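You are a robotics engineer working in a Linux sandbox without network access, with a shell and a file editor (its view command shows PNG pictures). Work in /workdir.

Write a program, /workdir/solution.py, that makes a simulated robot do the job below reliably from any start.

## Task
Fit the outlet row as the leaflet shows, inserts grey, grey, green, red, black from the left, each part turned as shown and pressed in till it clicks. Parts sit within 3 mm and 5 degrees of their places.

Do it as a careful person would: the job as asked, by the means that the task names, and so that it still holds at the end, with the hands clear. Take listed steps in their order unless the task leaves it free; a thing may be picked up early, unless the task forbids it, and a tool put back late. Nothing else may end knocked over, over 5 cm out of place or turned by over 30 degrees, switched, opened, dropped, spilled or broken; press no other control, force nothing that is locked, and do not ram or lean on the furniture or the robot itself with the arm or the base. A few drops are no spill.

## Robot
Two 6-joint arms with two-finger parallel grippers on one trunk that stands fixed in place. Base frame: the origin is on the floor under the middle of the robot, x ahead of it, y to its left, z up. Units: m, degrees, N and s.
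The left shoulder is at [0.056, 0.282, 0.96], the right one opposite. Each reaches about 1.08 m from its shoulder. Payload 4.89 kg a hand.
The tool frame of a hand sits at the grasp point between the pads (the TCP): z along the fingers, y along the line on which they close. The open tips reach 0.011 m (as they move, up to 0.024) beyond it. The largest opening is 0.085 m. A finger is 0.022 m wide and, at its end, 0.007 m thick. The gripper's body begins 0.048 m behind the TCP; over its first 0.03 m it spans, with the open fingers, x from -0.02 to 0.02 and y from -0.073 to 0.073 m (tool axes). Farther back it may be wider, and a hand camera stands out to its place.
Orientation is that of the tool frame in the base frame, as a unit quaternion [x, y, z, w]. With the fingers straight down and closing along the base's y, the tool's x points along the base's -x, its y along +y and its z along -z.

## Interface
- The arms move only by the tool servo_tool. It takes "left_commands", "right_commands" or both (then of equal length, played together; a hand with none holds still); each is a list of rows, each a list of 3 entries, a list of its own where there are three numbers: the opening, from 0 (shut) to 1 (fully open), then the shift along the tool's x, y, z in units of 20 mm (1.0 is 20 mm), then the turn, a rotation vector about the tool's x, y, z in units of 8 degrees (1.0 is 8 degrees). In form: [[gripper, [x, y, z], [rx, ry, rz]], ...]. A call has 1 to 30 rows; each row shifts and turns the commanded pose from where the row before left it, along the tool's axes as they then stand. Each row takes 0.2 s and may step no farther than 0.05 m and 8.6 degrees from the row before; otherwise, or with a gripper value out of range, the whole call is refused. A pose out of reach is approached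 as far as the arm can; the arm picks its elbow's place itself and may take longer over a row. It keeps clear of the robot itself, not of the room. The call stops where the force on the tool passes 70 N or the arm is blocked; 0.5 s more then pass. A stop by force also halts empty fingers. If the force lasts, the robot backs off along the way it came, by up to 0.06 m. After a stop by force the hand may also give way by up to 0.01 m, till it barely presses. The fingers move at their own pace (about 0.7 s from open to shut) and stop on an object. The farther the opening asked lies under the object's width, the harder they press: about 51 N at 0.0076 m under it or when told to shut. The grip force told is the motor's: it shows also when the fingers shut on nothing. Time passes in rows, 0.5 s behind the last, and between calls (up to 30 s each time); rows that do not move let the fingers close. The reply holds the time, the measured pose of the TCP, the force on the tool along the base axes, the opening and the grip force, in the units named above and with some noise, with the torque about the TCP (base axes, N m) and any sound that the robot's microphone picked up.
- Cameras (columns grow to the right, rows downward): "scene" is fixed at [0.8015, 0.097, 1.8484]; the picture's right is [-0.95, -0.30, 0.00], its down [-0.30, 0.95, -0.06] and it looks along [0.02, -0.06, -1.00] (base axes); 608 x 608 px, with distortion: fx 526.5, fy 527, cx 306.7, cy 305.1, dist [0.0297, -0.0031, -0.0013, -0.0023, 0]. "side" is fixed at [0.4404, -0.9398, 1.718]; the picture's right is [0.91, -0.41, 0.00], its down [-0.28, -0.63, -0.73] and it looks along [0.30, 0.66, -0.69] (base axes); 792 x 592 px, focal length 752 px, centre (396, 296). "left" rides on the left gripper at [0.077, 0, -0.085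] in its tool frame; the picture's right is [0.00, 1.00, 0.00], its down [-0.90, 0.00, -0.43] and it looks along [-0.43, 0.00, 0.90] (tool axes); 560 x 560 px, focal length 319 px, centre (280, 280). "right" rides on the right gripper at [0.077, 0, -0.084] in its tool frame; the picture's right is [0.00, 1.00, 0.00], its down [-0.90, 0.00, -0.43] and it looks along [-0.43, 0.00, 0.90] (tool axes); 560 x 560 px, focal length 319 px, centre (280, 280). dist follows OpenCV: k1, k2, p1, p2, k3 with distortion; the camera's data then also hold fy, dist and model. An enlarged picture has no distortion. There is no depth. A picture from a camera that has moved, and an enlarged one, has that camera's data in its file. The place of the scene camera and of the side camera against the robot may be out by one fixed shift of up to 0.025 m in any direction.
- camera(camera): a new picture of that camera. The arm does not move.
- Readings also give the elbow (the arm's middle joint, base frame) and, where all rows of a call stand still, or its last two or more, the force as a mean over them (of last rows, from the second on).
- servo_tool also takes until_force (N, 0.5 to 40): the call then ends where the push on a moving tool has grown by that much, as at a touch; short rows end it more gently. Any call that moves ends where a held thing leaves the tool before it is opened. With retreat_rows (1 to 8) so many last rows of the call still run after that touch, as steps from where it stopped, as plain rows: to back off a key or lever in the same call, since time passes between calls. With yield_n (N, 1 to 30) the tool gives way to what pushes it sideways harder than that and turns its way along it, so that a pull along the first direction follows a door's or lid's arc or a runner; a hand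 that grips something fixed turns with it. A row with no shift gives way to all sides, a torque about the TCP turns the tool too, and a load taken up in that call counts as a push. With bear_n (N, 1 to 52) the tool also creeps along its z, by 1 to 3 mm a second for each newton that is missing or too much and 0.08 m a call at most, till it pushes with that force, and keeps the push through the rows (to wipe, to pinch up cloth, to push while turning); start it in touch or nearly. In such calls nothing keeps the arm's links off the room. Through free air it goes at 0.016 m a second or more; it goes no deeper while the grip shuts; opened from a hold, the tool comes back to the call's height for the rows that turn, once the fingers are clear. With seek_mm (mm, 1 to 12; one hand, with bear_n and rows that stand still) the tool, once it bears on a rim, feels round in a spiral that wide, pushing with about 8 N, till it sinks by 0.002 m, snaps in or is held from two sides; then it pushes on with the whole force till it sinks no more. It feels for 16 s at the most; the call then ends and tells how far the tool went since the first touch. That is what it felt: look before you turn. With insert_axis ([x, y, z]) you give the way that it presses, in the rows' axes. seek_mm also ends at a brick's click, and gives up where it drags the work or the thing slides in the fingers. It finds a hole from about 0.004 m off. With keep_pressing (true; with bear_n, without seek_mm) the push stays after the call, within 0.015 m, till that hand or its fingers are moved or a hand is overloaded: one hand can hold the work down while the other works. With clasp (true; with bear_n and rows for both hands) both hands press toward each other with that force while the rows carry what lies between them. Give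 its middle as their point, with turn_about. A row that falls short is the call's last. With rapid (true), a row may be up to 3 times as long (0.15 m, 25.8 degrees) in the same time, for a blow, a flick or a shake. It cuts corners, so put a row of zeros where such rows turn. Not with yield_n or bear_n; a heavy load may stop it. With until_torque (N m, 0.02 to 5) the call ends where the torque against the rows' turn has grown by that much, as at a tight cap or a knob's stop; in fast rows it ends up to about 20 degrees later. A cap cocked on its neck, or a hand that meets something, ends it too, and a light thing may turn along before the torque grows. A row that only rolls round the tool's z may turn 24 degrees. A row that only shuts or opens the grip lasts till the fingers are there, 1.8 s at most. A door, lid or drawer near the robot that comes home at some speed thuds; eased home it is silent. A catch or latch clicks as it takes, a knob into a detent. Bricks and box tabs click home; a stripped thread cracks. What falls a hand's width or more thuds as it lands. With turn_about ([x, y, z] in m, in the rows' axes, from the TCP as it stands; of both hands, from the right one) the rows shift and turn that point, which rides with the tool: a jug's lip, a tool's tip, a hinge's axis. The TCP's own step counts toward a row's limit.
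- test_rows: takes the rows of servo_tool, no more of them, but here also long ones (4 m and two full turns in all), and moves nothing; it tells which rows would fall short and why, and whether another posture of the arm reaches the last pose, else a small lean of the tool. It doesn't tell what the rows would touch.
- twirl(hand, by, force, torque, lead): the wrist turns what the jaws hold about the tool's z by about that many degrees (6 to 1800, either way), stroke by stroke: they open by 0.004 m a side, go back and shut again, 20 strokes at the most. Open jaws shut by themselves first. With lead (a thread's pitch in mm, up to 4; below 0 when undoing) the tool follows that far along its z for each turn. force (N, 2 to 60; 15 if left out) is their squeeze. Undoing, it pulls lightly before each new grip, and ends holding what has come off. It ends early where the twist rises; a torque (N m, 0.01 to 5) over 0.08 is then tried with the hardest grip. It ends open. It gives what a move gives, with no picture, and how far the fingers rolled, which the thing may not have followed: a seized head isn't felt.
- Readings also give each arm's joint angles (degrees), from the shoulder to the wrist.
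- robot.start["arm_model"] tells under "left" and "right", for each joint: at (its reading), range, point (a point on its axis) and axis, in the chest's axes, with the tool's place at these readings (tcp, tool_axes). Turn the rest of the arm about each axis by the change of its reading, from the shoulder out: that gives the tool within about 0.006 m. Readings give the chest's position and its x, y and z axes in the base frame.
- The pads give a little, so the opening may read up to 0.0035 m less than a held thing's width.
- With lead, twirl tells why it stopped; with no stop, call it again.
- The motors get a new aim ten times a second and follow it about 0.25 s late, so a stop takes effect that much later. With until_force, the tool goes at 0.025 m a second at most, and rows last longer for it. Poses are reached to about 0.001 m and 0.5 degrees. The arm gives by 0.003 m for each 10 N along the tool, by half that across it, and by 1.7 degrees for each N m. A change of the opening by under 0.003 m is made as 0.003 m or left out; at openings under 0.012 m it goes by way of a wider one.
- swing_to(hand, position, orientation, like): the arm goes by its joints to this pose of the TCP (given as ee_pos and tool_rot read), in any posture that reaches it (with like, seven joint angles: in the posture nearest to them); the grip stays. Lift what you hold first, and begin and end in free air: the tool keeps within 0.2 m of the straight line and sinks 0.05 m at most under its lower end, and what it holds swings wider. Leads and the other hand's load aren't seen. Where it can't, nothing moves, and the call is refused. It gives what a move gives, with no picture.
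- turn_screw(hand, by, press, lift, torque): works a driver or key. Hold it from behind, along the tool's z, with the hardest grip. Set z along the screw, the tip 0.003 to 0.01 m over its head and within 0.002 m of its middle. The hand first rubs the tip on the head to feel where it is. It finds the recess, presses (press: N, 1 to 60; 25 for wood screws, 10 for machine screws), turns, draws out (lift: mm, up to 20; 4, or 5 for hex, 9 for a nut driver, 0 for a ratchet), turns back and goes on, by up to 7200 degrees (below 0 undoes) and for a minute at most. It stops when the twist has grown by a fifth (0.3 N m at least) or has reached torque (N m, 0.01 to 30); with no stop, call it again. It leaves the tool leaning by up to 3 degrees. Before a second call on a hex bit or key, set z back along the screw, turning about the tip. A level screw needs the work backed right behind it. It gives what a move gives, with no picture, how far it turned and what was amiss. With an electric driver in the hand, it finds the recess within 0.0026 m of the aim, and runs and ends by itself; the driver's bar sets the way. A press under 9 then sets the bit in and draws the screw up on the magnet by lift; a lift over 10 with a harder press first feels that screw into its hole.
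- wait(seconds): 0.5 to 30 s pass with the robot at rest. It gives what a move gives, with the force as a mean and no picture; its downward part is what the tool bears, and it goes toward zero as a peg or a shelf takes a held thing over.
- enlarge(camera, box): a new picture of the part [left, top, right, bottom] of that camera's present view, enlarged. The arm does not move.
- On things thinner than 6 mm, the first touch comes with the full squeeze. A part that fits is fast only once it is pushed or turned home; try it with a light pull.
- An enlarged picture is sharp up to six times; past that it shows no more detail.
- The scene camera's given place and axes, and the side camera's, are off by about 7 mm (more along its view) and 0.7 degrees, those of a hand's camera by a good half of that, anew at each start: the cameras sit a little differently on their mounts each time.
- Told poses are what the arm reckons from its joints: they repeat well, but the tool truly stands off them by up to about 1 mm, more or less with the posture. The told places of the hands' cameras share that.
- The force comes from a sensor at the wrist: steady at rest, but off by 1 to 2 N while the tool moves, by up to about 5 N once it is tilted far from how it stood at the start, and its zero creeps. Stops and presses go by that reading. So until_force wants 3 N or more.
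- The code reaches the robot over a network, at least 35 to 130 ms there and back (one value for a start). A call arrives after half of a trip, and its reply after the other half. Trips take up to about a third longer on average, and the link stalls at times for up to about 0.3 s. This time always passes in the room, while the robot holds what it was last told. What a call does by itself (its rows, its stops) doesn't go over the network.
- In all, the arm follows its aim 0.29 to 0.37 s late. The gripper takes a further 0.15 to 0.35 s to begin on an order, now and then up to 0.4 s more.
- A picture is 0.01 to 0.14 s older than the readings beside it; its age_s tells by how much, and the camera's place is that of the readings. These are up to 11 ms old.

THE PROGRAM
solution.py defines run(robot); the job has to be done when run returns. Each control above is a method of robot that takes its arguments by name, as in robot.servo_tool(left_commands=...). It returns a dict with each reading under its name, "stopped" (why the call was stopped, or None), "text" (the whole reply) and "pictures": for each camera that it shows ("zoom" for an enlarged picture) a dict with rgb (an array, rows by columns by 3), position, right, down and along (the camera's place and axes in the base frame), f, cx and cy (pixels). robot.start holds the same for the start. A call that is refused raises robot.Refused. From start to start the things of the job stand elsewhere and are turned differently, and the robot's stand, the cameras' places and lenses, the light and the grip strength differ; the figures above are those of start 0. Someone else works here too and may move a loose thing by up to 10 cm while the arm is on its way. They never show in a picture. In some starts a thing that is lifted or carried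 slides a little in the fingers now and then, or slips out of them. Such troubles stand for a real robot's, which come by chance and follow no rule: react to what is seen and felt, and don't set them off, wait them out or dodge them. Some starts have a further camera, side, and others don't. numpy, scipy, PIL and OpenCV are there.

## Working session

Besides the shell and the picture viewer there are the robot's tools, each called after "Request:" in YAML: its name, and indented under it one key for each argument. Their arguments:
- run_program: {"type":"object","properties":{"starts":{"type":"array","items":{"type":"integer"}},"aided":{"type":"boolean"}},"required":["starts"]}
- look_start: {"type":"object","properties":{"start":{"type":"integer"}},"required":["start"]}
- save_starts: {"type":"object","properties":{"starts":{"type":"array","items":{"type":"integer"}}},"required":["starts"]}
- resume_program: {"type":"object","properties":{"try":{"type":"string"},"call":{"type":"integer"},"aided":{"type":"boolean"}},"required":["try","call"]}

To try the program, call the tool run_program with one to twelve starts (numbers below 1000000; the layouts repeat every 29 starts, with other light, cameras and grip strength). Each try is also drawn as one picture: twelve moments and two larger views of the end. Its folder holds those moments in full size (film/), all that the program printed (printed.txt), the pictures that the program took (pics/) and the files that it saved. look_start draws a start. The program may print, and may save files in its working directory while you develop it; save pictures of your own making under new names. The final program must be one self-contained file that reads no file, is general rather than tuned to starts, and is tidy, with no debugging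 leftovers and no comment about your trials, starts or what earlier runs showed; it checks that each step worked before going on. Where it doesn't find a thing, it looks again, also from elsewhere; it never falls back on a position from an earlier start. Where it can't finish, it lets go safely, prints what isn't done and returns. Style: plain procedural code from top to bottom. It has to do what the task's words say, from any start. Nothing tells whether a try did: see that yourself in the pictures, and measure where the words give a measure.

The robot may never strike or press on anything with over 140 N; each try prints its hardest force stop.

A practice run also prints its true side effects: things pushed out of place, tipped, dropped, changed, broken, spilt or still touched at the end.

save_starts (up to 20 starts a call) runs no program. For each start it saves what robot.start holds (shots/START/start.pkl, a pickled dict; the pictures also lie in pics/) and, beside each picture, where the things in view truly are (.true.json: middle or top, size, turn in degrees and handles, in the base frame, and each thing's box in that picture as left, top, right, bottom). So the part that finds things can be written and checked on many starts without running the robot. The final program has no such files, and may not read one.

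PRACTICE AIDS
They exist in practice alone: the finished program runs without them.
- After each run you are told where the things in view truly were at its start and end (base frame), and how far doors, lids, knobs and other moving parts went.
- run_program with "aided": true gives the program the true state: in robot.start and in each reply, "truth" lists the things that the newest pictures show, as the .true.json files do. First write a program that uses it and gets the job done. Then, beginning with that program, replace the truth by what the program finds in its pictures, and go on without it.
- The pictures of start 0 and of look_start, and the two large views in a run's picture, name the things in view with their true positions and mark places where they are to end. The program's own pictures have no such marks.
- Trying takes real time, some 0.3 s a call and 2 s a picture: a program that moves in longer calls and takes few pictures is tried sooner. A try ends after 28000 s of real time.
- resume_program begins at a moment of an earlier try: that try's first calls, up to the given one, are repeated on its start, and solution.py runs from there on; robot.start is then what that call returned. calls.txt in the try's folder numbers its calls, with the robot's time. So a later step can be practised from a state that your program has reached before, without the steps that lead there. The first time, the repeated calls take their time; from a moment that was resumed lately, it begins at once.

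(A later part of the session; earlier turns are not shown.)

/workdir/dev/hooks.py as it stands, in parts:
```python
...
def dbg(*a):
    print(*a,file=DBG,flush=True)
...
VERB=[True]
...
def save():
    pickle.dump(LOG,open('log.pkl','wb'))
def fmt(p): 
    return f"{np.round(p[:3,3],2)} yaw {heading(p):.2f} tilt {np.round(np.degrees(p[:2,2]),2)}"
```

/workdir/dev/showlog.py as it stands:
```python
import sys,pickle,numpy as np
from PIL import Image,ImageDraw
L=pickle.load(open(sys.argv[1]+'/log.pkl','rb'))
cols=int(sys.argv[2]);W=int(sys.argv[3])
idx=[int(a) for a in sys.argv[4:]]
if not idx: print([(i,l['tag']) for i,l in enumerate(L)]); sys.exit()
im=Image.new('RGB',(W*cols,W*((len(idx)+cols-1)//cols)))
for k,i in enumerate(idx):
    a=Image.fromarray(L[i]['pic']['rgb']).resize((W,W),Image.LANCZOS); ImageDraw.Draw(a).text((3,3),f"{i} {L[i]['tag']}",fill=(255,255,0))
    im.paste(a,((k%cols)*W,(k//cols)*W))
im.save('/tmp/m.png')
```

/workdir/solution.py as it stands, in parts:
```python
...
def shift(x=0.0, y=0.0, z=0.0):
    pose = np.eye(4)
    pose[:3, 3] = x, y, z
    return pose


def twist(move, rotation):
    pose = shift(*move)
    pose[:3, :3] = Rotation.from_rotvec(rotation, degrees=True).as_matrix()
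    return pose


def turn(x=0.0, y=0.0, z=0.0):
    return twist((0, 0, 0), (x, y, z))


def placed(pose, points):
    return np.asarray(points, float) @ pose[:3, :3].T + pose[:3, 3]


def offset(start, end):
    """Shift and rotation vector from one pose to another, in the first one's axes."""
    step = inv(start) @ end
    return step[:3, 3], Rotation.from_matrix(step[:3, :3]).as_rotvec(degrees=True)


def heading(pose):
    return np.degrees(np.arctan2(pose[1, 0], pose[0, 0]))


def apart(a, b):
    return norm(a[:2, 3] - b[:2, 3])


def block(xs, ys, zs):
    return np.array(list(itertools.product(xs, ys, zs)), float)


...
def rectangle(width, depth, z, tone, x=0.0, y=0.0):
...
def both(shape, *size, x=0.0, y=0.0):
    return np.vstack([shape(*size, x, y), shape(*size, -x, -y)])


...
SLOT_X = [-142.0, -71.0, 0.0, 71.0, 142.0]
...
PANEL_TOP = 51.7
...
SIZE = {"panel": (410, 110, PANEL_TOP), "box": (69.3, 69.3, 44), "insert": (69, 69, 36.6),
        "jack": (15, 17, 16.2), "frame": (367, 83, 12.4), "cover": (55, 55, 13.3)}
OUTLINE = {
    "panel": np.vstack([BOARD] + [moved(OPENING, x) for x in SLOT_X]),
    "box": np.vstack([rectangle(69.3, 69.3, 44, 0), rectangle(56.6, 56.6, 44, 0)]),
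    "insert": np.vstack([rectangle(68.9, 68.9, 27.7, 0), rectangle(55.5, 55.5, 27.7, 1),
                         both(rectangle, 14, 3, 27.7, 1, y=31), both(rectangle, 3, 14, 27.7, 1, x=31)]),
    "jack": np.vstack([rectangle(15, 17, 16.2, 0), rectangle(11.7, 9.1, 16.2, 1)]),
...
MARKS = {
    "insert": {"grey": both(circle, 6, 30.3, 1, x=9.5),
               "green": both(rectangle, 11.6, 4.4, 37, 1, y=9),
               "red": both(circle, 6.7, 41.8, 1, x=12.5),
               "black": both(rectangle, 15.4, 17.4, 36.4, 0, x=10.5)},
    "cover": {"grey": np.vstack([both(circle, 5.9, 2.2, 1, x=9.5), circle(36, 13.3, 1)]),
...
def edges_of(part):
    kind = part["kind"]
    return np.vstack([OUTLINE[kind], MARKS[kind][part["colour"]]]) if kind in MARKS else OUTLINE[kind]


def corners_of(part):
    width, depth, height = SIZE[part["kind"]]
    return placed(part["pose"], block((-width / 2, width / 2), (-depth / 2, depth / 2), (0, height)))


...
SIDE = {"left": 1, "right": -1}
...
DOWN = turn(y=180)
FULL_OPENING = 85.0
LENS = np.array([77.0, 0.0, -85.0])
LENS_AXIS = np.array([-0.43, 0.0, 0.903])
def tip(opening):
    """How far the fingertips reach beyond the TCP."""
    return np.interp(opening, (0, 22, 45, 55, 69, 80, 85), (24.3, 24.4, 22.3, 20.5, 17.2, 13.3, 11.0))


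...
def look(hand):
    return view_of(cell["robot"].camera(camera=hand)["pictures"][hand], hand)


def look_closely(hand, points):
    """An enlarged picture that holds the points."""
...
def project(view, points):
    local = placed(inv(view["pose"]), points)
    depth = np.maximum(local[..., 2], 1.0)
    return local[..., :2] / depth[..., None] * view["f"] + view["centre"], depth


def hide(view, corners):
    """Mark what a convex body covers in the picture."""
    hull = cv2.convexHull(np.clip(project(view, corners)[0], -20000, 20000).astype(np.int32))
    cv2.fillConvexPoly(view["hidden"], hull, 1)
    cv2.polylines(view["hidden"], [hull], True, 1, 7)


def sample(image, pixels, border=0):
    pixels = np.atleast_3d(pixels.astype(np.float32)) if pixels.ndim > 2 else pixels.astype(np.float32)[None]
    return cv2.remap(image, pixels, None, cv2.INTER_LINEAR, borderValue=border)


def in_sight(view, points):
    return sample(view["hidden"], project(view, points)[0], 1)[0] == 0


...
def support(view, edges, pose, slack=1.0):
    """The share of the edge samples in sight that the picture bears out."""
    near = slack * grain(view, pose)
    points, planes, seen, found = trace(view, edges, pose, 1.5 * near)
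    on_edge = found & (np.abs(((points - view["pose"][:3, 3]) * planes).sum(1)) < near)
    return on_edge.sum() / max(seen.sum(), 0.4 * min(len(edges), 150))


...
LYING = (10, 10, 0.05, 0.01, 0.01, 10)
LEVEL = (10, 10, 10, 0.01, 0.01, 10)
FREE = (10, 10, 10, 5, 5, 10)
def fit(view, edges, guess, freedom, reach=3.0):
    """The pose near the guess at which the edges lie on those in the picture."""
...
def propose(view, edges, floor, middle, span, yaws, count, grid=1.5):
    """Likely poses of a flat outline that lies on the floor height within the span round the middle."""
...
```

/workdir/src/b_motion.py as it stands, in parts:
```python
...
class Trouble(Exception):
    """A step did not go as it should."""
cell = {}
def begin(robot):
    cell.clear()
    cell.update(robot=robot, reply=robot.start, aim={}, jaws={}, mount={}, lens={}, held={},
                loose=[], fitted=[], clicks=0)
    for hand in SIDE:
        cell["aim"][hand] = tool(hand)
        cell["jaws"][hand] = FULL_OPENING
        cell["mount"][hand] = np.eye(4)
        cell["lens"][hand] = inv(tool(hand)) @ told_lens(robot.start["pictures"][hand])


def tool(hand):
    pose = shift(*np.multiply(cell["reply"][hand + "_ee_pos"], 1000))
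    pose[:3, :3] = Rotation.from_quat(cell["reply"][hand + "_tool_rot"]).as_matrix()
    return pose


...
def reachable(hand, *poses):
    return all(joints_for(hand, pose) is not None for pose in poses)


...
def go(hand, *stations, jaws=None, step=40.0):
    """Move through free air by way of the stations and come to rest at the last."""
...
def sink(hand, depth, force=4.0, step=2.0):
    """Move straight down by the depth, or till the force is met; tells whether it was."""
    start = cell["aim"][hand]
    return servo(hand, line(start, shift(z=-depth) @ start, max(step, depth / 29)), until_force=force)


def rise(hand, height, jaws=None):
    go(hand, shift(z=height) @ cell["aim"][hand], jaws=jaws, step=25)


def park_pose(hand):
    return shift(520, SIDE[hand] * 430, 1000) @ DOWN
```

View /tmp/m.png

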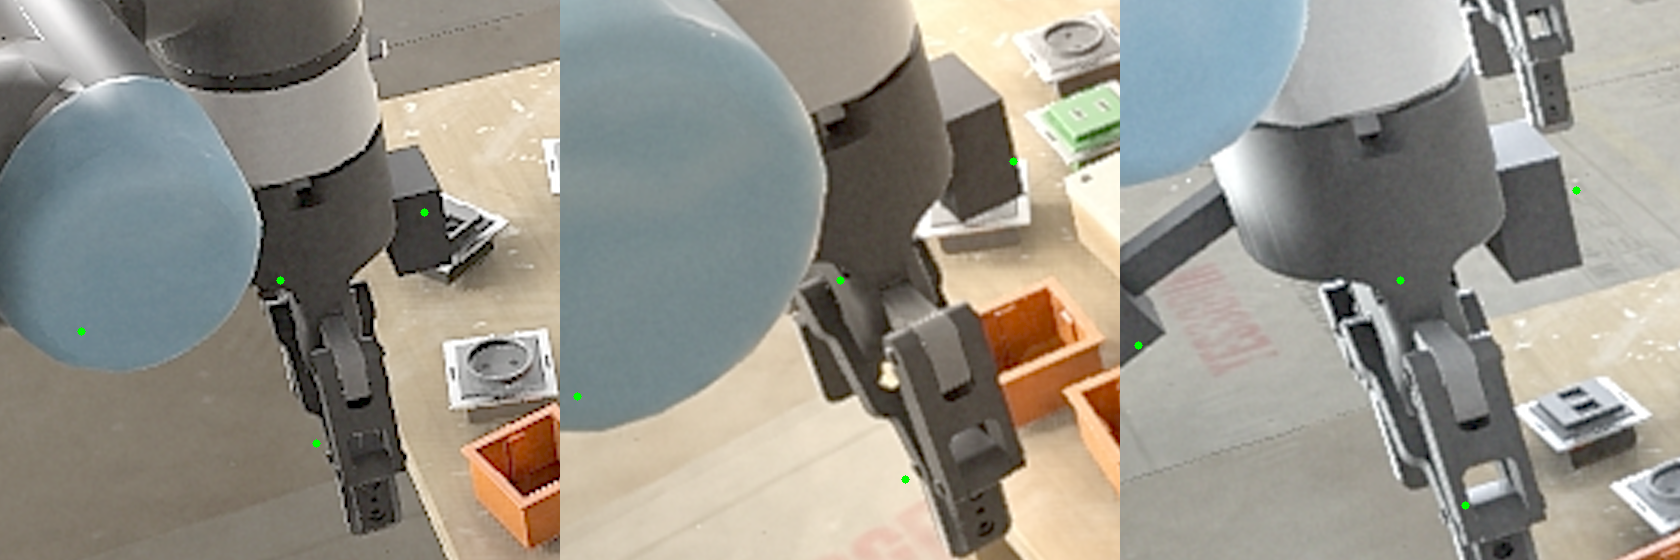

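```bash
cd /workdir && cat > src/d_find.py <<'E'


# ---------------------------------------------------------------- finding the panel

def lens_on(point, distance, yaw, lean):
    """The tool pose from which the hand's camera looks at the point."""
    return shift(*point) @ turn(z=yaw) @ turn(y=-lean) @ DOWN @ shift(*-(LENS + LENS_AXIS * distance))


def solve_mount(sightings, floor=None):
    """How the camera sits on its hand, and where the level panel is, from several looks at it."""
    probes = block((-120, 120), (-55, 55), (PANEL_TOP,))
    first = sightings[0][1]

    def unpack(x):
        x_y = first[:2, 3] + x[6:8]
        height = first[2, 3] + x[8] if floor is None else floor
        return twist(x[:3], x[3:6]), shift(*x_y, height) @ turn(z=heading(first) + x[9])

    def misfit(x):
        mount, panel = unpack(x)
        gaps = [placed(view["told"] @ mount @ inv(view["pose"]) @ seen, probes) - placed(panel, probes)
                for view, seen in sightings]
        return np.r_[np.ravel(gaps), x[:3] * 0.1, x[3:6]]

    answer = least_squares(misfit, np.zeros(10), loss="soft_l1", f_scale=0.5)
    return *unpack(answer.x), np.sqrt(np.mean(answer.fun[:-6] ** 2))


def spot_panel(hand):
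    """A first idea of the panel's pose, from high above the bench."""
    for x, y in ((740, 90), (700, 30), (780, 140)):
        go(hand, shift(x, SIDE[hand] * y, 1000) @ DOWN)
        view = look(hand)
        guesses = [propose(view, OUTLINE["panel"], floor, (x + 80, 0), 330, np.arange(-110, -69, 2), 1, 3)[0]
                   for floor in range(700, 781, 20)]
        panel = fit(view, OUTLINE["panel"], max(guesses, key=lambda guess: guess[0])[1], LEVEL, 8)
        if support(view, OUTLINE["panel"], panel) > 0.45:
            return panel
    raise Trouble("the panel was not found")


def measure_panel(hand):
    """Calibrate the hand's camera on the panel, and feel how high the panel's end is."""
    panel, side = spot_panel(hand), -SIDE[hand]
    sightings = []
    for yaw, lean in ((70, 10), (0, 25), (-70, 10), (0, 0), (35, 15), (-35, 15)):
        pose = lens_on(placed(panel, (side * 100, 0, PANEL_TOP)), 250, yaw, lean)
        if len(sightings) == 4 or not reachable(hand, pose):
            continue
        go(hand, pose)
        view = look_closely(hand, placed(panel, block((side * -20, side * 205), (-55, 55), (PANEL_TOP,))))
        seen = propose(view, OUTLINE["panel"], panel[2, 3], panel[:3, 3], 240, [heading(panel)], 1)[0][1]
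        seen = fit(view, OUTLINE["panel"], fit(view, OUTLINE["panel"], seen, LEVEL, 6), FREE, 1.5)
        if support(view, OUTLINE["panel"], seen) > 0.45 and apart(seen, panel) < 20:
            sightings.append((view, seen))
    if len(sightings) < 3:
        raise Trouble("the panel could not be measured")
    panel = solve_mount(sightings)[1]
    above = shift(*placed(panel, (side * 190, 0, PANEL_TOP + tip(0) + 10))) @ DOWN
    go(hand, shift(z=30) @ above, above, jaws=0)
    if not sink(hand, 20, step=1):
        raise Trouble("the panel is not where it was seen")
    floor = tool(hand)[2, 3] - tip(0) - PANEL_TOP
    rise(hand, 50, jaws=FULL_OPENING)
    cell["mount"][hand], cell["panel"][hand], _ = solve_mount(sightings, floor)


# ---------------------------------------------------------------- finding the parts

TOP = {"box": np.vstack([rectangle(63, 63, 44, 0), rectangle(40, 40, 44, 0)]),
       "insert": rectangle(24, 36, 36.6, 0), "jack": both(rectangle, 8, 0.5, 16.2, 0, y=6.5),
       "frame": both(rectangle, 340, 1, 12.4, 0, y=34.5), "cover": rectangle(47, 47, 13.3, 0)}
HUES = {"box": ["orange"], "insert": ["red", "green", "dark"], "jack": ["blue"], "frame": ["dark"], "cover": ["white"]}
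YAWS = {"box": np.arange(0, 90, 5), "insert": np.arange(0, 90, 5), "jack": np.arange(0, 180, 10),
        "frame": np.arange(-120, -59, 2), "cover": np.arange(0, 90, 5)}


def colour_at(view, points):
    seen = points[in_sight(view, points)]
    return np.median(sample(view["image"], project(view, seen)[0])[0], axis=0) + 8 if len(seen) else np.full(3, np.nan)


def hue_of(view, kind, pose, bench):
    """The colour of a part's top, judged against that of the bench."""
    red, green, blue = np.log(colour_at(view, placed(pose, TOP[kind][:, :3])) / bench)
    if red - green > 0.4 and blue - green > -0.05:
        return "red"
    if red - blue > 0.3:
        return "orange"
    if blue - red > 0.65 and blue - green > 0.35:
        return "blue"
    if green - red > 0.45:
        return "green"
    if blue - red > 0.1:
        return "white" if green > 0.1 else "dark"
    return None


def gap_to(part, points):
    """How far the points are from the block that holds the part; below 0 inside it."""
    size = np.array(SIZE[part["kind"]])
    beyond = np.abs(placed(inv(part["pose"]), points) - (0, 0, size[2] / 2)) - size / 2
    return norm(np.maximum(beyond, 0), axis=-1) + np.minimum(beyond.max(-1), 0)


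def overlap(a, b):
    return any(gap_to(one, placed(other["pose"], OUTLINE[other["kind"]][:, :3] * (0.8, 0.8, 0.3))).min() < 0
               for one, other in ((a, b), (b, a)))


def as_in_leaflet(pose, hand):
    """Of the two headings at which a part looks the same, the one that needs less turning, clockwise by choice."""
    relative = heading(inv(cell["panel"][hand]) @ pose)
    return pose if -40.5 <= relative < 139.5 else pose @ turn(z=180)


def inspect(hand, kind, guess, colours=None, freedom=LYING):
    """Look closely at what may be a part: gives its colour and exact pose, or None."""
    view = look_closely(hand, corners_of({"kind": kind, "pose": guess}))
    shade(view, hand, guess, kind)
    choices = []
    for quarter in (0,) if kind in ("box", "frame") else (0, 90):
        pose = fit(view, OUTLINE[kind], guess @ turn(z=quarter), freedom, 4)
        outline = support(view, OUTLINE[kind], pose, 1.3)
        for colour in colours or MARKS.get(kind, [None]):
            marks = support(view, MARKS[kind][colour], pose, 1.5) if kind in MARKS else outline
            choices.append((min(outline, marks), marks, colour, pose))
    score, _, colour, pose = max(choices, key=lambda choice: choice[1])
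    note("inspect", hand, kind, colour, fmt(pose), np.round(score, 2), np.round(sorted(c[1] for c in choices)[::-1][:3], 2))
    if score < 0.55:
        return None
    part = {"kind": kind, "colour": colour, "pose": pose}
    part["pose"] = as_in_leaflet(fit(view, edges_of(part), pose, freedom, 1), hand)
    return part


def shade(view, hand, pose, kind):
    """Mark what the panel hides of a part that lies on the bench."""
    panel = cell["panel"][hand]
    if pose[2, 3] < panel[2, 3] + 5:
        spans = [(-205, -174), (174, 205)] + [(x + 32, x + 39) for x in SLOT_X[:-1]]
        for xs in spans:
            hide(view, placed(panel, block(xs, (-55, 55), (39, PANEL_TOP))))
        for side in (1, -1):
            hide(view, placed(panel, block((-205, 205), (side * 32, side * 55), (39, PANEL_TOP))))


def remember(part):
    cell["loose"] = [other for other in cell["loose"] if not overlap(part, other)] + [part]


def scan(hand):
    """Add the parts that the hand's camera sees from where it is to the map of loose parts."""
    view, panel = look(hand), cell["panel"][hand]
    bench = colour_at(view, placed(panel, block(range(-450, 451, 10), range(-160, 171, 10), (0,))))
    shade(view, hand, panel, "panel")
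    for kind in SIZE:
        if kind not in [step[0] for step in cell["to do"]]:
            continue
        middle = view["pose"][:3, 3] + view["pose"][:3, 2] * 200
        for score, pose in propose(view, OUTLINE[kind], panel[2, 3], middle, 280, YAWS[kind], 1 if kind == "frame" else 10):
            if score < 0.25 or placed(inv(panel), pose[:3, 3])[1] > 260:
                continue
            pose = fit(view, OUTLINE[kind], pose, LYING, 3)
            hue = hue_of(view, kind, pose, bench)
            known = any(part["kind"] == kind and apart(part["pose"], pose) < 5 for part in cell["loose"])
            if known or hue not in HUES[kind] or support(view, OUTLINE[kind], pose, 1.3) < 0.45:
                continue
            colours = {"red": ["red"], "green": ["green"], "dark": ["grey", "black"]}[hue] if kind == "insert" else None
            part = inspect(hand, kind, pose, colours)
            if part:
                remember(part)


def survey(hand, spots):
    for x, y, z in spots:
        go(hand, shift(x, SIDE[hand] * y, z) @ DOWN, jaws=FULL_OPENING)
        scan(hand)
E
python - <<'E'
import re
s=open('/workdir/src/b_motion.py').read()
s=s.replace("mount={}, lens={}, held={},","mount={}, lens={}, panel={}, held={},")
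open('/workdir/src/b_motion.py','w').write(s)
h=open('/workdir/dev/hooks.py').read()
h+='''
def note(*a): dbg(' ',*a)
def true_of(part,things=None):
    T=things or TRUTH[0]
    c=[t for t in T if part['kind'] in t['name']]
    if not c: return ''
    t=min(c,key=lambda t:np.hypot(t['centre'][0]*1000-part['pose'][0,3],t['centre'][1]*1000-part['pose'][1,3]))
    return f"{t['name']} d {np.round(part['pose'][:2,3]-np.multiply(t['centre'][:2],1000),1)} dyaw {(heading(part['pose'])-t['yaw']+180)%360-180:.1f}"
TRUTH=[[]]
'''
open('/workdir/dev/hooks.py','w').write(h)
E
cat > dev/e5.py <<'E'
def run(robot):
    begin(robot); VERB[0]=False
    t=robot.start.get('truth'); TRUTH[0]=(t['things'] if isinstance(t,dict) else t) or []
    cell['to do']=[(k,) for k in ('box','insert','jack','frame','cover')]
    try:
        for h in SIDE: go(h,park_pose(h))
        for h in SIDE:
            TAG[0]='cal'; measure_panel(h); dbg(h,'panel',fmt(cell['panel'][h]),np.round(np.r_[offset(np.eye(4),cell['mount'][h])],2))
            TAG[0]='survey'; survey(h,[(760,60,1000),(760,300,980),(880,330,980)])
            go(h,park_pose(h))
        for p in cell['loose']: dbg('MAP',p['kind'],p['colour'],fmt(p['pose']),true_of(p))
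        pickle.dump({k:v for k,v in cell.items() if k not in('robot','reply')},open('cell.pkl','wb'))
    finally:
        save()
E
cat src/*.py dev/hooks.py dev/e5.py > solution.py; python -c "import ast;ast.parse(open('solution.py').read())"
```

```text
(no output)
```

Request:
run_program:
  starts: [1,3,10]
  aided: true

```text
start 1: the program ran to its end; ended at 79 s after 74 calls; force stops 0; side effects: none; picture: runs/008_start1/film.png
truly, at the start (base frame, m): flush box middle [0.925, 0.272, 0.762], turned -86.0 degrees; flush box middle [0.678, 0.101, 0.762], turned -95.0 degrees; flush box middle [0.701, 0.003, 0.762], turned -97.0 degrees; flush box middle [0.688, -0.114, 0.762], turned -96.0 degrees; flush box middle [0.948, -0.258, 0.762], turned -70.0 degrees; power insert middle [0.723, 0.255, 0.758], turned -27.0 degrees; power insert middle [0.863, 0.371, 0.758], turned -98.0 degrees; charger insert middle [0.825, 0.28, 0.758], turned -94.0 degrees; aerial insert middle [0.966, 0.4, 0.761], turned 27.0 degrees; data insert middle [0.707, 0.422, 0.758], turned -87.0 degrees; network jack middle [0.671, -0.185, 0.748], turned -104.0 degrees; network jack middle [0.732, -0.22, 0.748], turned -108.0 degrees; five-way frame middle [0.939, -0.009, 0.746], turned -88.0 degrees; power cover middle [0.696, -0.416, 0.747], turned -83.0 degrees; power cover middle [0.82, -0.248, 0.747], turned -14.0 degrees; charger cover middle [0.722, -0.282, 0.747], turned -87.0 degrees
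truly, at the end (base frame, m): flush box middle [0.925, 0.272, 0.762], turned -86.0 degrees; flush box middle [0.678, 0.101, 0.762], turned -95.0 degrees; flush box middle [0.701, 0.003, 0.762], turned -97.0 degrees; flush box middle [0.688, -0.114, 0.762], turned -96.0 degrees; flush box middle [0.948, -0.258, 0.762], turned -70.0 degrees; power insert middle [0.723, 0.255, 0.758], turned -27.0 degrees; power insert middle [0.863, 0.371, 0.758], turned -98.0 degrees; charger insert middle [0.825, 0.28, 0.758], turned -94.0 degrees; aerial insert middle [0.966, 0.4, 0.761], turned 27.0 degrees; data insert middle [0.707, 0.422, 0.758], turned -87.0 degrees; network jack middle [0.671, -0.185, 0.748], turned -104.0 degrees; network jack middle [0.732, -0.22, 0.748], turned -108.0 degrees; five-way frame middle [0.939, -0.009, 0.746], turned -88.0 degrees; power cover middle [0.696, -0.416, 0.747], turned -83.0 degrees; power cover middle [0.82, -0.248, 0.747], turned -14.0 degrees; charger cover middle [0.722, -0.282, 0.747], turned -87.0 degrees

start 3: the program ran to its end; ended at 76 s after 73 calls; force stops 0; side effects: none; picture: runs/008_start3/film.png
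truly, at the start (base frame, m): flush box middle [0.949, 0.237, 0.762], turned -89.0 degrees; flush box middle [0.696, 0.091, 0.762], turned -81.0 degrees; flush box middle [0.708, 0.0, 0.762], turned -90.0 degrees; flush box middle [0.681, -0.103, 0.762], turned -86.0 degrees; flush box middle [0.951, -0.276, 0.762], turned -83.0 degrees; power insert middle [0.727, 0.28, 0.758], turned -16.0 degrees; power insert middle [0.814, 0.426, 0.758], turned -50.0 degrees; charger insert middle [0.838, 0.311, 0.758], turned -102.0 degrees; aerial insert middle [0.978, 0.365, 0.761], turned 41.0 degrees; data insert middle [0.678, 0.4, 0.758], turned -76.0 degrees; network jack middle [0.826, -0.095, 0.748], turned -99.0 degrees; network jack middle [0.769, -0.288, 0.748], turned -75.0 degrees; five-way frame middle [0.951, -0.009, 0.746], turned -89.0 degrees; power cover middle [0.699, -0.392, 0.747], turned -51.0 degrees; power cover middle [0.825, -0.28, 0.747], turned -1.0 degrees; charger cover middle [0.688, -0.304, 0.747], turned -92.0 degrees
truly, at the end (base frame, m): flush box middle [0.949, 0.237, 0.762], turned -89.0 degrees; flush box middle [0.696, 0.091, 0.762], turned -81.0 degrees; flush box middle [0.708, 0.0, 0.762], turned -90.0 degrees; flush box middle [0.681, -0.103, 0.762], turned -86.0 degrees; flush box middle [0.951, -0.276, 0.762], turned -83.0 degrees; power insert middle [0.727, 0.28, 0.758], turned -16.0 degrees; power insert middle [0.814, 0.426, 0.758], turned -50.0 degrees; charger insert middle [0.838, 0.311, 0.758], turned -102.0 degrees; aerial insert middle [0.978, 0.365, 0.761], turned 41.0 degrees; data insert middle [0.678, 0.4, 0.758], turned -76.0 degrees; network jack middle [0.826, -0.095, 0.748], turned -99.0 degrees; network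 jack middle [0.769, -0.288, 0.748], turned -75.0 degrees; five-way frame middle [0.951, -0.009, 0.746], turned -89.0 degrees; power cover middle [0.699, -0.392, 0.747], turned -51.0 degrees; power cover middle [0.825, -0.28, 0.747], turned -1.0 degrees; charger cover middle [0.688, -0.304, 0.747], turned -92.0 degrees

start 10: the program ran to its end; ended at 79 s after 72 calls; force stops 0; side effects: none; picture: runs/008_start10/film.png
truly, at the start (base frame, m): flush box middle [0.943, 0.244, 0.762], turned -110.0 degrees; flush box middle [0.69, 0.148, 0.762], turned -100.0 degrees; flush box middle [0.706, -0.013, 0.762], turned -89.0 degrees; flush box middle [0.673, -0.106, 0.762], turned -97.0 degrees; flush box middle [0.955, -0.264, 0.762], turned -93.0 degrees; power insert middle [0.693, 0.261, 0.758], turned -11.0 degrees; power insert middle [0.836, 0.409, 0.758], turned -95.0 degrees; charger insert middle [0.809, 0.234, 0.758], turned -118.0 degrees; aerial insert middle [0.95, 0.357, 0.761], turned 12.0 degrees; data insert middle [0.71, 0.404, 0.758], turned -117.0 degrees; network jack middle [0.647, -0.184, 0.748], turned -82.0 degrees; network jack middle [0.699, -0.203, 0.748], turned -102.0 degrees; five-way frame middle [0.946, -0.011, 0.746], turned -88.0 degrees; power cover middle [0.795, -0.409, 0.747], turned -100.0 degrees; power cover middle [0.852, -0.288, 0.747], turned -5.0 degrees; charger cover middle [0.748, -0.288, 0.747], turned -79.0 degrees
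truly, at the end (base frame, m): flush box middle [0.943, 0.244, 0.762], turned -110.0 degrees; flush box middle [0.69, 0.148, 0.762], turned -100.0 degrees; flush box middle [0.706, -0.013, 0.762], turned -89.0 degrees; flush box middle [0.673, -0.106, 0.762], turned -97.0 degrees; flush box middle [0.955, -0.264, 0.762], turned -93.0 degrees; power insert middle [0.693, 0.261, 0.758], turned -11.0 degrees; power insert middle [0.836, 0.409, 0.758], turned -95.0 degrees; charger insert middle [0.809, 0.234, 0.758], turned -118.0 degrees; aerial insert middle [0.95, 0.357, 0.761], turned 12.0 degrees; data insert middle [0.71, 0.404, 0.758], turned -117.0 degrees; network jack middle [0.647, -0.184, 0.748], turned -82.0 degrees; network jack middle [0.699, -0.203, 0.748], turned -102.0 degrees; five-way frame middle [0.946, -0.011, 0.746], turned -88.0 degrees; power cover middle [0.795, -0.409, 0.747], turned -100.0 degrees; power cover middle [0.852, -0.288, 0.747], turned -5.0 degrees; charger cover middle [0.748, -0.288, 0.747], turned -79.0 degrees
```

```bash
cd /workdir && cat runs/008_start1/dbg.txt | cut -c1-170; for n in 3 10; do grep -E "MAP|panel" runs/008_start$n/dbg.txt | cut -c1-150 | sed 's/tilt \[[^]]*\]//'; done
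```

```text
   26.1 l n20 p [820.8 191.1 816.1] e [0.2 0.3 0. ] [ 0.2  0.1 -0.1] F [0.2, -0.5, 1.8] T [-0.04, -0.09, 0.0] w 0.0 39.9 {'until_force': 4.0} ['TOUCH']
left panel [819.92   0.82 740.1 ] yaw -90.22 tilt [0. 0.] [-1.38 -0.35  1.1   0.24  0.37 -0.65]
  inspect left box None [678.61 102.2  740.06] yaw 85.35 tilt [-0.  0.] 1.0 [1.]
  inspect left box None [701.19   4.15 740.16] yaw 83.04 tilt [-0.  0.] 1.0 [1.]
  inspect left box None [ 687.78 -112.43  740.15] yaw 83.66 tilt [-0.  0.] 0.99 [0.99]
  inspect left box None [925.35 272.2  740.1 ] yaw 4.15 tilt [-0.  0.] 0.96 [0.96]
  inspect left box None [689.99 -93.36 740.13] yaw -6.28 tilt [-0.  0.] 0.52 [0.52]
  inspect left insert green [825.88 280.18 740.13] yaw 85.78 tilt [-0.  0.] 1.0 [1.   0.08]
  inspect left insert grey [724.   256.1  740.07] yaw 152.35 tilt [-0. -0.] 0.94 [1.   0.32 0.29]
  inspect left jack None [ 670.74 -184.47  740.1 ] yaw 75.70 tilt [0. 0.] 1.0 [1.  0.5]
  inspect left jack None [ 731.95 -208.17  740.1 ] yaw 101.58 tilt [-0.  0.] 0.45 [0.45 0.39]
  inspect left frame None [938.75  -7.85 740.1 ] yaw -88.13 tilt [-0.01  0.  ] 0.89 [0.89]
  inspect left box None [902.4  271.42 740.13] yaw 4.31 tilt [-0.  0.] 0.48 [0.48]
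  inspect left box None [679.68 126.05 740.14] yaw 85.28 tilt [-0.  0.] 0.46 [0.46]
  inspect left insert black [707.66 422.5  740.07] yaw 93.03 tilt [0. 0.] 0.98 [1.   0.11 0.08]
  inspect left insert grey [862.89 371.21 740.09] yaw 81.60 tilt [-0.  0.] 0.78 [1.   0.39 0.25]
  inspect left insert red [966.15 400.51 740.08] yaw 26.59 tilt [0. 0.] 0.81 [1. 0.]
  inspect left frame None [934.4  134.51 740.16] yaw -88.77 tilt [-0.  0.] 0.56 [0.56]
  inspect left cover grey [864.87 375.57 740.1 ] yaw 81.53 tilt [-0. -0.] 0.1 [0.1  0.09 0.08]
   63.6 r n20 p [ 820.3 -190.7  815.8] e [ 0.5 -0.1  0. ] [0.1 0.2 0.1] F [-0.4, 0.3, 0.7] T [-0.05, -0.05, 0.01] w 0.0 40.9 {'until_force': 4.0} ['TOUCH']
right panel [ 8.2041e+02 -5.8000e-01  7.3980e+02] yaw -90.19 tilt [0. 0.] [-1.28 -3.87  1.07 -0.19  0.5  -0.27]
  inspect right box None [676.9   78.35 739.79] yaw 84.86 tilt [0. 0.] 0.46 [0.46]
  inspect right jack None [ 731.69 -220.13  739.8 ] yaw 72.19 tilt [-0.  0.] 1.0 [1.   0.46]
  inspect right frame None [939.14  -9.03 739.82] yaw -88.18 tilt [-0.01  0.01] 0.93 [0.93]
  inspect right cover green [ 721.51 -282.21  739.84] yaw 92.66 tilt [-0.  0.] 0.75 [0.75 0.33 0.06]
  inspect right cover grey [ 819.63 -247.85  739.81] yaw 165.77 tilt [-0.  0.] 0.82 [1.   0.54 0.17]
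  inspect right box None [ 948.18 -258.97  739.89] yaw 19.65 tilt [-0.01 -0.  ] 0.9 [0.9]
  inspect right box None [ 686.27 -136.7   739.8 ] yaw 83.83 tilt [ 0. -0.] 0.52 [0.52]
  inspect right box None [ 917.81 -269.78  739.82] yaw 19.62 tilt [-0.  0.] 0.36 [0.36]
  inspect right cover grey [ 695.46 -416.21  739.85] yaw 96.35 tilt [0. 0.] 0.75 [0.81 0.31 0.17]
  inspect right cover black [ 818.68 -415.4   739.8 ] yaw 153.74 tilt [-0. -0.] 0.16 [0.16 0.12 0.04]
  inspect right cover black [ 915.66 -404.76  739.8 ] yaw 77.59 tilt [0. 0.] 0.09 [0.09 0.08 0.08]
  inspect right box None [ 929.79 -265.06  739.87] yaw 19.81 tilt [-0. -0.] 0.52 [0.52]
  inspect right frame None [ 944.24 -165.    739.81] yaw -88.24 tilt [-0.  0.] 0.48 [0.48]
  inspect right cover black [ 823.4  -416.32  739.8 ] yaw 153.75 tilt [ 0. -0.] 0.41 [0.41 0.25 0.1 ]
  inspect right cover red [ 924.7  -406.51  739.8 ] yaw 77.62 tilt [0. 0.] 0.46 [0.46 0.12 0.08]
MAP box None [678.61 102.2  740.03] yaw -94.66 tilt [-0.  0.] flush box d [0.6 1.2] dyaw 0.3
MAP box None [701.19   4.15 740.19] yaw -96.96 tilt [-0.  0.] flush box d [0.2 1.2] dyaw 0.0
MAP box None [ 687.78 -112.4   740.2 ] yaw -96.35 tilt [-0.  0.] flush box d [-0.2  1.6] dyaw -0.3
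MAP insert green [825.98 280.17 740.14] yaw -94.22 tilt [-0.    0.01] charger insert d [1.  0.2] dyaw -0.2
MAP insert grey [724.01 256.12 740.04] yaw -27.65 tilt [-0. -0.] power insert d [1.  1.1] dyaw -0.6
MAP jack None [ 670.74 -184.47  740.1 ] yaw -104.31 tilt [0. 0.] network jack d [-0.3  0.5] dyaw -0.3
MAP insert black [707.66 422.51 740.04] yaw -86.97 tilt [0.   0.01] data insert d [0.7 0.5] dyaw 0.0
MAP insert grey [863.12 371.18 740.07] yaw -98.41 tilt [-0.  0.] power insert d [0.1 0.2] dyaw -0.4
MAP insert red [966.32 400.58 740.06] yaw 26.64 tilt [0.01 0.  ] aerial insert d [0.3 0.6] dyaw -0.4
MAP jack None [ 731.69 -220.13  739.8 ] yaw -107.81 tilt [-0.  0.] network jack d [-0.3 -0.1] dyaw 0.2
MAP frame None [939.08  -9.   739.89] yaw -88.18 tilt [-0.01  0.  ] five-way frame d [0.1 0. ] dyaw -0.2
MAP cover green [ 721.51 -282.16  739.87] yaw -87.34 tilt [-0.  0.] charger cover d [-0.5 -0.2] dyaw -0.3
MAP cover grey [ 819.62 -247.86  739.81] yaw -14.23 tilt [-0.  0.] power cover d [-0.4  0.1] dyaw -0.2
MAP box None [ 948.12 -258.98  739.97] yaw 19.65 tilt [-0.02 -0.  ] flush box d [ 0.1 -1. ] dyaw 89.7
MAP cover grey [ 695.51 -416.27  739.85] yaw -83.59 tilt [ 0. -0.] power cover d [-0.5 -0.3] dyaw -0.6
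left panel [8.2012e+02 1.0000e-01 7.3960e+02] yaw -89.99  [-0.38  3.75 -6.33  0.21 -0.14 -0.02]
right panel [8.1951e+02 5.0000e-01 7.3990e+02] yaw -90.34  [ 0.98 -1.47  0.19  0.51  0.18  0.46]
MAP box None [7.0812e+02 2.7000e-01 7.3980e+02] yaw 0.03  flush box d [0.1 0.3] dyaw 90.0
MAP box None [696.15  91.68 739.8 ] yaw 9.48  flush box d [0.2 0.7] dyaw 90.5
MAP box None [ 681.54 -102.62  739.81] yaw 3.68  flush box d [0.5 0.4] dyaw 89.7
MAP insert grey [727.15 280.22 739.59] yaw -16.17  power insert d [0.2 0.2] dyaw -0.2
MAP insert green [837.34 310.94 739.58] yaw -101.94  charger insert d [-0.7 -0.1] dyaw 0.1
MAP jack None [825.93 -94.19 739.61] yaw -99.47  network jack d [-0.1  0.8] dyaw -0.5
MAP frame None [951.01  -7.61 739.35] yaw -88.82  five-way frame d [0.  1.4] dyaw 0.2
MAP box None [948.26 237.24 739.61] yaw 1.35  flush box d [-0.7  0.2] dyaw 90.4
MAP insert black [677.9  400.45 739.76] yaw -76.39  data insert d [-0.1  0.5] dyaw -0.4
MAP insert grey [813.52 426.13 739.66] yaw -50.35  power insert d [-0.5  0.1] dyaw -0.4
MAP insert red [978.01 365.24 739.6 ] yaw 40.66  aerial insert d [0.  0.2] dyaw -0.3
MAP box None [ 948.91 -276.08  739.91] yaw 6.59  flush box d [-2.1 -0.1] dyaw 89.6
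MAP jack None [ 767.44 -287.66  739.91] yaw -75.60  network jack d [-1.6  0.3] dyaw -0.6
MAP cover grey [ 823.06 -278.97  739.91] yaw -1.51  power cover d [-1.9  1. ] dyaw -0.5
MAP cover grey [ 697.43 -391.04  739.97] yaw -50.79  power cover d [-1.6  1. ] dyaw 0.2
MAP cover red [ 971.92 -369.63  739.86] yaw -61.55  power cover d [146.9 -89.6] dyaw -60.6
MAP cover green [ 686.54 -303.29  740.08] yaw -91.79  charger cover d [-1.5  0.7] dyaw 0.2
MAP cover black [ 861.11 -359.3   739.95] yaw -17.73  power cover d [ 36.1 -79.3] dyaw -16.7
left panel [820.53   0.96 739.7 ] yaw -90.06  [0.55 1.5  0.33 0.07 0.09 0.08]
right panel [ 8.2015e+02 -4.0000e-01  7.3990e+02] yaw -90.02  [ 4.46  0.64 -2.01  0.05  0.15  0.01]
MAP box None [690.44 148.8  739.65] yaw -100.40  flush box d [0.4 0.8] dyaw -0.4
MAP box None [706.21 -11.59 739.75] yaw 1.21  flush box d [0.2 1.4] dyaw 90.2
MAP box None [ 673.98 -104.5   739.8 ] yaw -97.04  flush box d [1.  1.5] dyaw -0.0
MAP insert grey [693.38 262.35 739.78] yaw -11.38  power insert d [0.4 1.3] dyaw -0.4
MAP insert green [810.17 234.93 739.76] yaw -117.57  charger insert d [1.2 0.9] dyaw 0.4
MAP frame None [946.13  -9.25 739.73] yaw -88.29  five-way frame d [0.1 1.8] dyaw -0.3
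MAP box None [943.18 245.18 739.77] yaw -109.88  flush box d [0.2 1.2] dyaw 0.1
MAP insert black [710.66 405.18 739.78] yaw -116.65  data insert d [0.7 1.2] dyaw 0.3
MAP insert grey [836.5  410.56 739.82] yaw -95.47  power insert d [0.5 1.6] dyaw -0.5
MAP insert red [950.57 357.93 739.73] yaw 12.23  aerial insert d [0.6 0.9] dyaw 0.2
MAP jack None [ 698.84 -203.41  739.9 ] yaw -102.22  network jack d [-0.2 -0.4] dyaw -0.2
MAP jack None [ 646.84 -183.78  739.91] yaw -81.76  network jack d [-0.2  0.2] dyaw 0.2
MAP cover green [ 747.88 -287.75  739.96] yaw -78.69  charger cover d [-0.1  0.2] dyaw 0.3
MAP cover grey [ 852.23 -287.7   739.84] yaw -4.96  power cover d [0.2 0.3] dyaw 0.0
MAP box None [ 954.67 -264.06  739.96] yaw -93.15  flush box d [-0.3 -0.1] dyaw -0.2
MAP cover black [ 932.55 -389.13  739.87] yaw 4.20  power cover d [  80.6 -101.1] dyaw 9.2
MAP cover red [1014.4  -362.15  739.96] yaw -63.71  power cover d [162.4 -74.2] dyaw -58.7
```

```bash
cd /workdir && python dev/showlog.py runs/008_start1 3 560 | tr -d "'" | cut -c1-900; python dev/showlog.py runs/008_start1 4 420 35 36 37 38 39 40 41 42 43 44 45 46
```

```text
[(0, cal), (1, cal), (2, cal), (3, cal), (4, cal), (5, survey), (6, survey), (7, survey), (8, survey), (9, survey), (10, survey), (11, survey), (12, survey), (13, survey), (14, survey), (15, survey), (16, survey), (17, survey), (18, survey), (19, survey), (20, survey), (21, survey), (22, survey), (23, survey), (24, survey), (25, cal), (26, cal), (27, cal), (28, cal), (29, cal), (30, survey), (31, survey), (32, survey), (33, survey), (34, survey), (35, survey), (36, survey), (37, survey), (38, survey), (39, survey), (40, survey), (41, survey), (42, survey), (43, survey), (44, survey), (45, survey), (46, survey), (47, survey)]
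```

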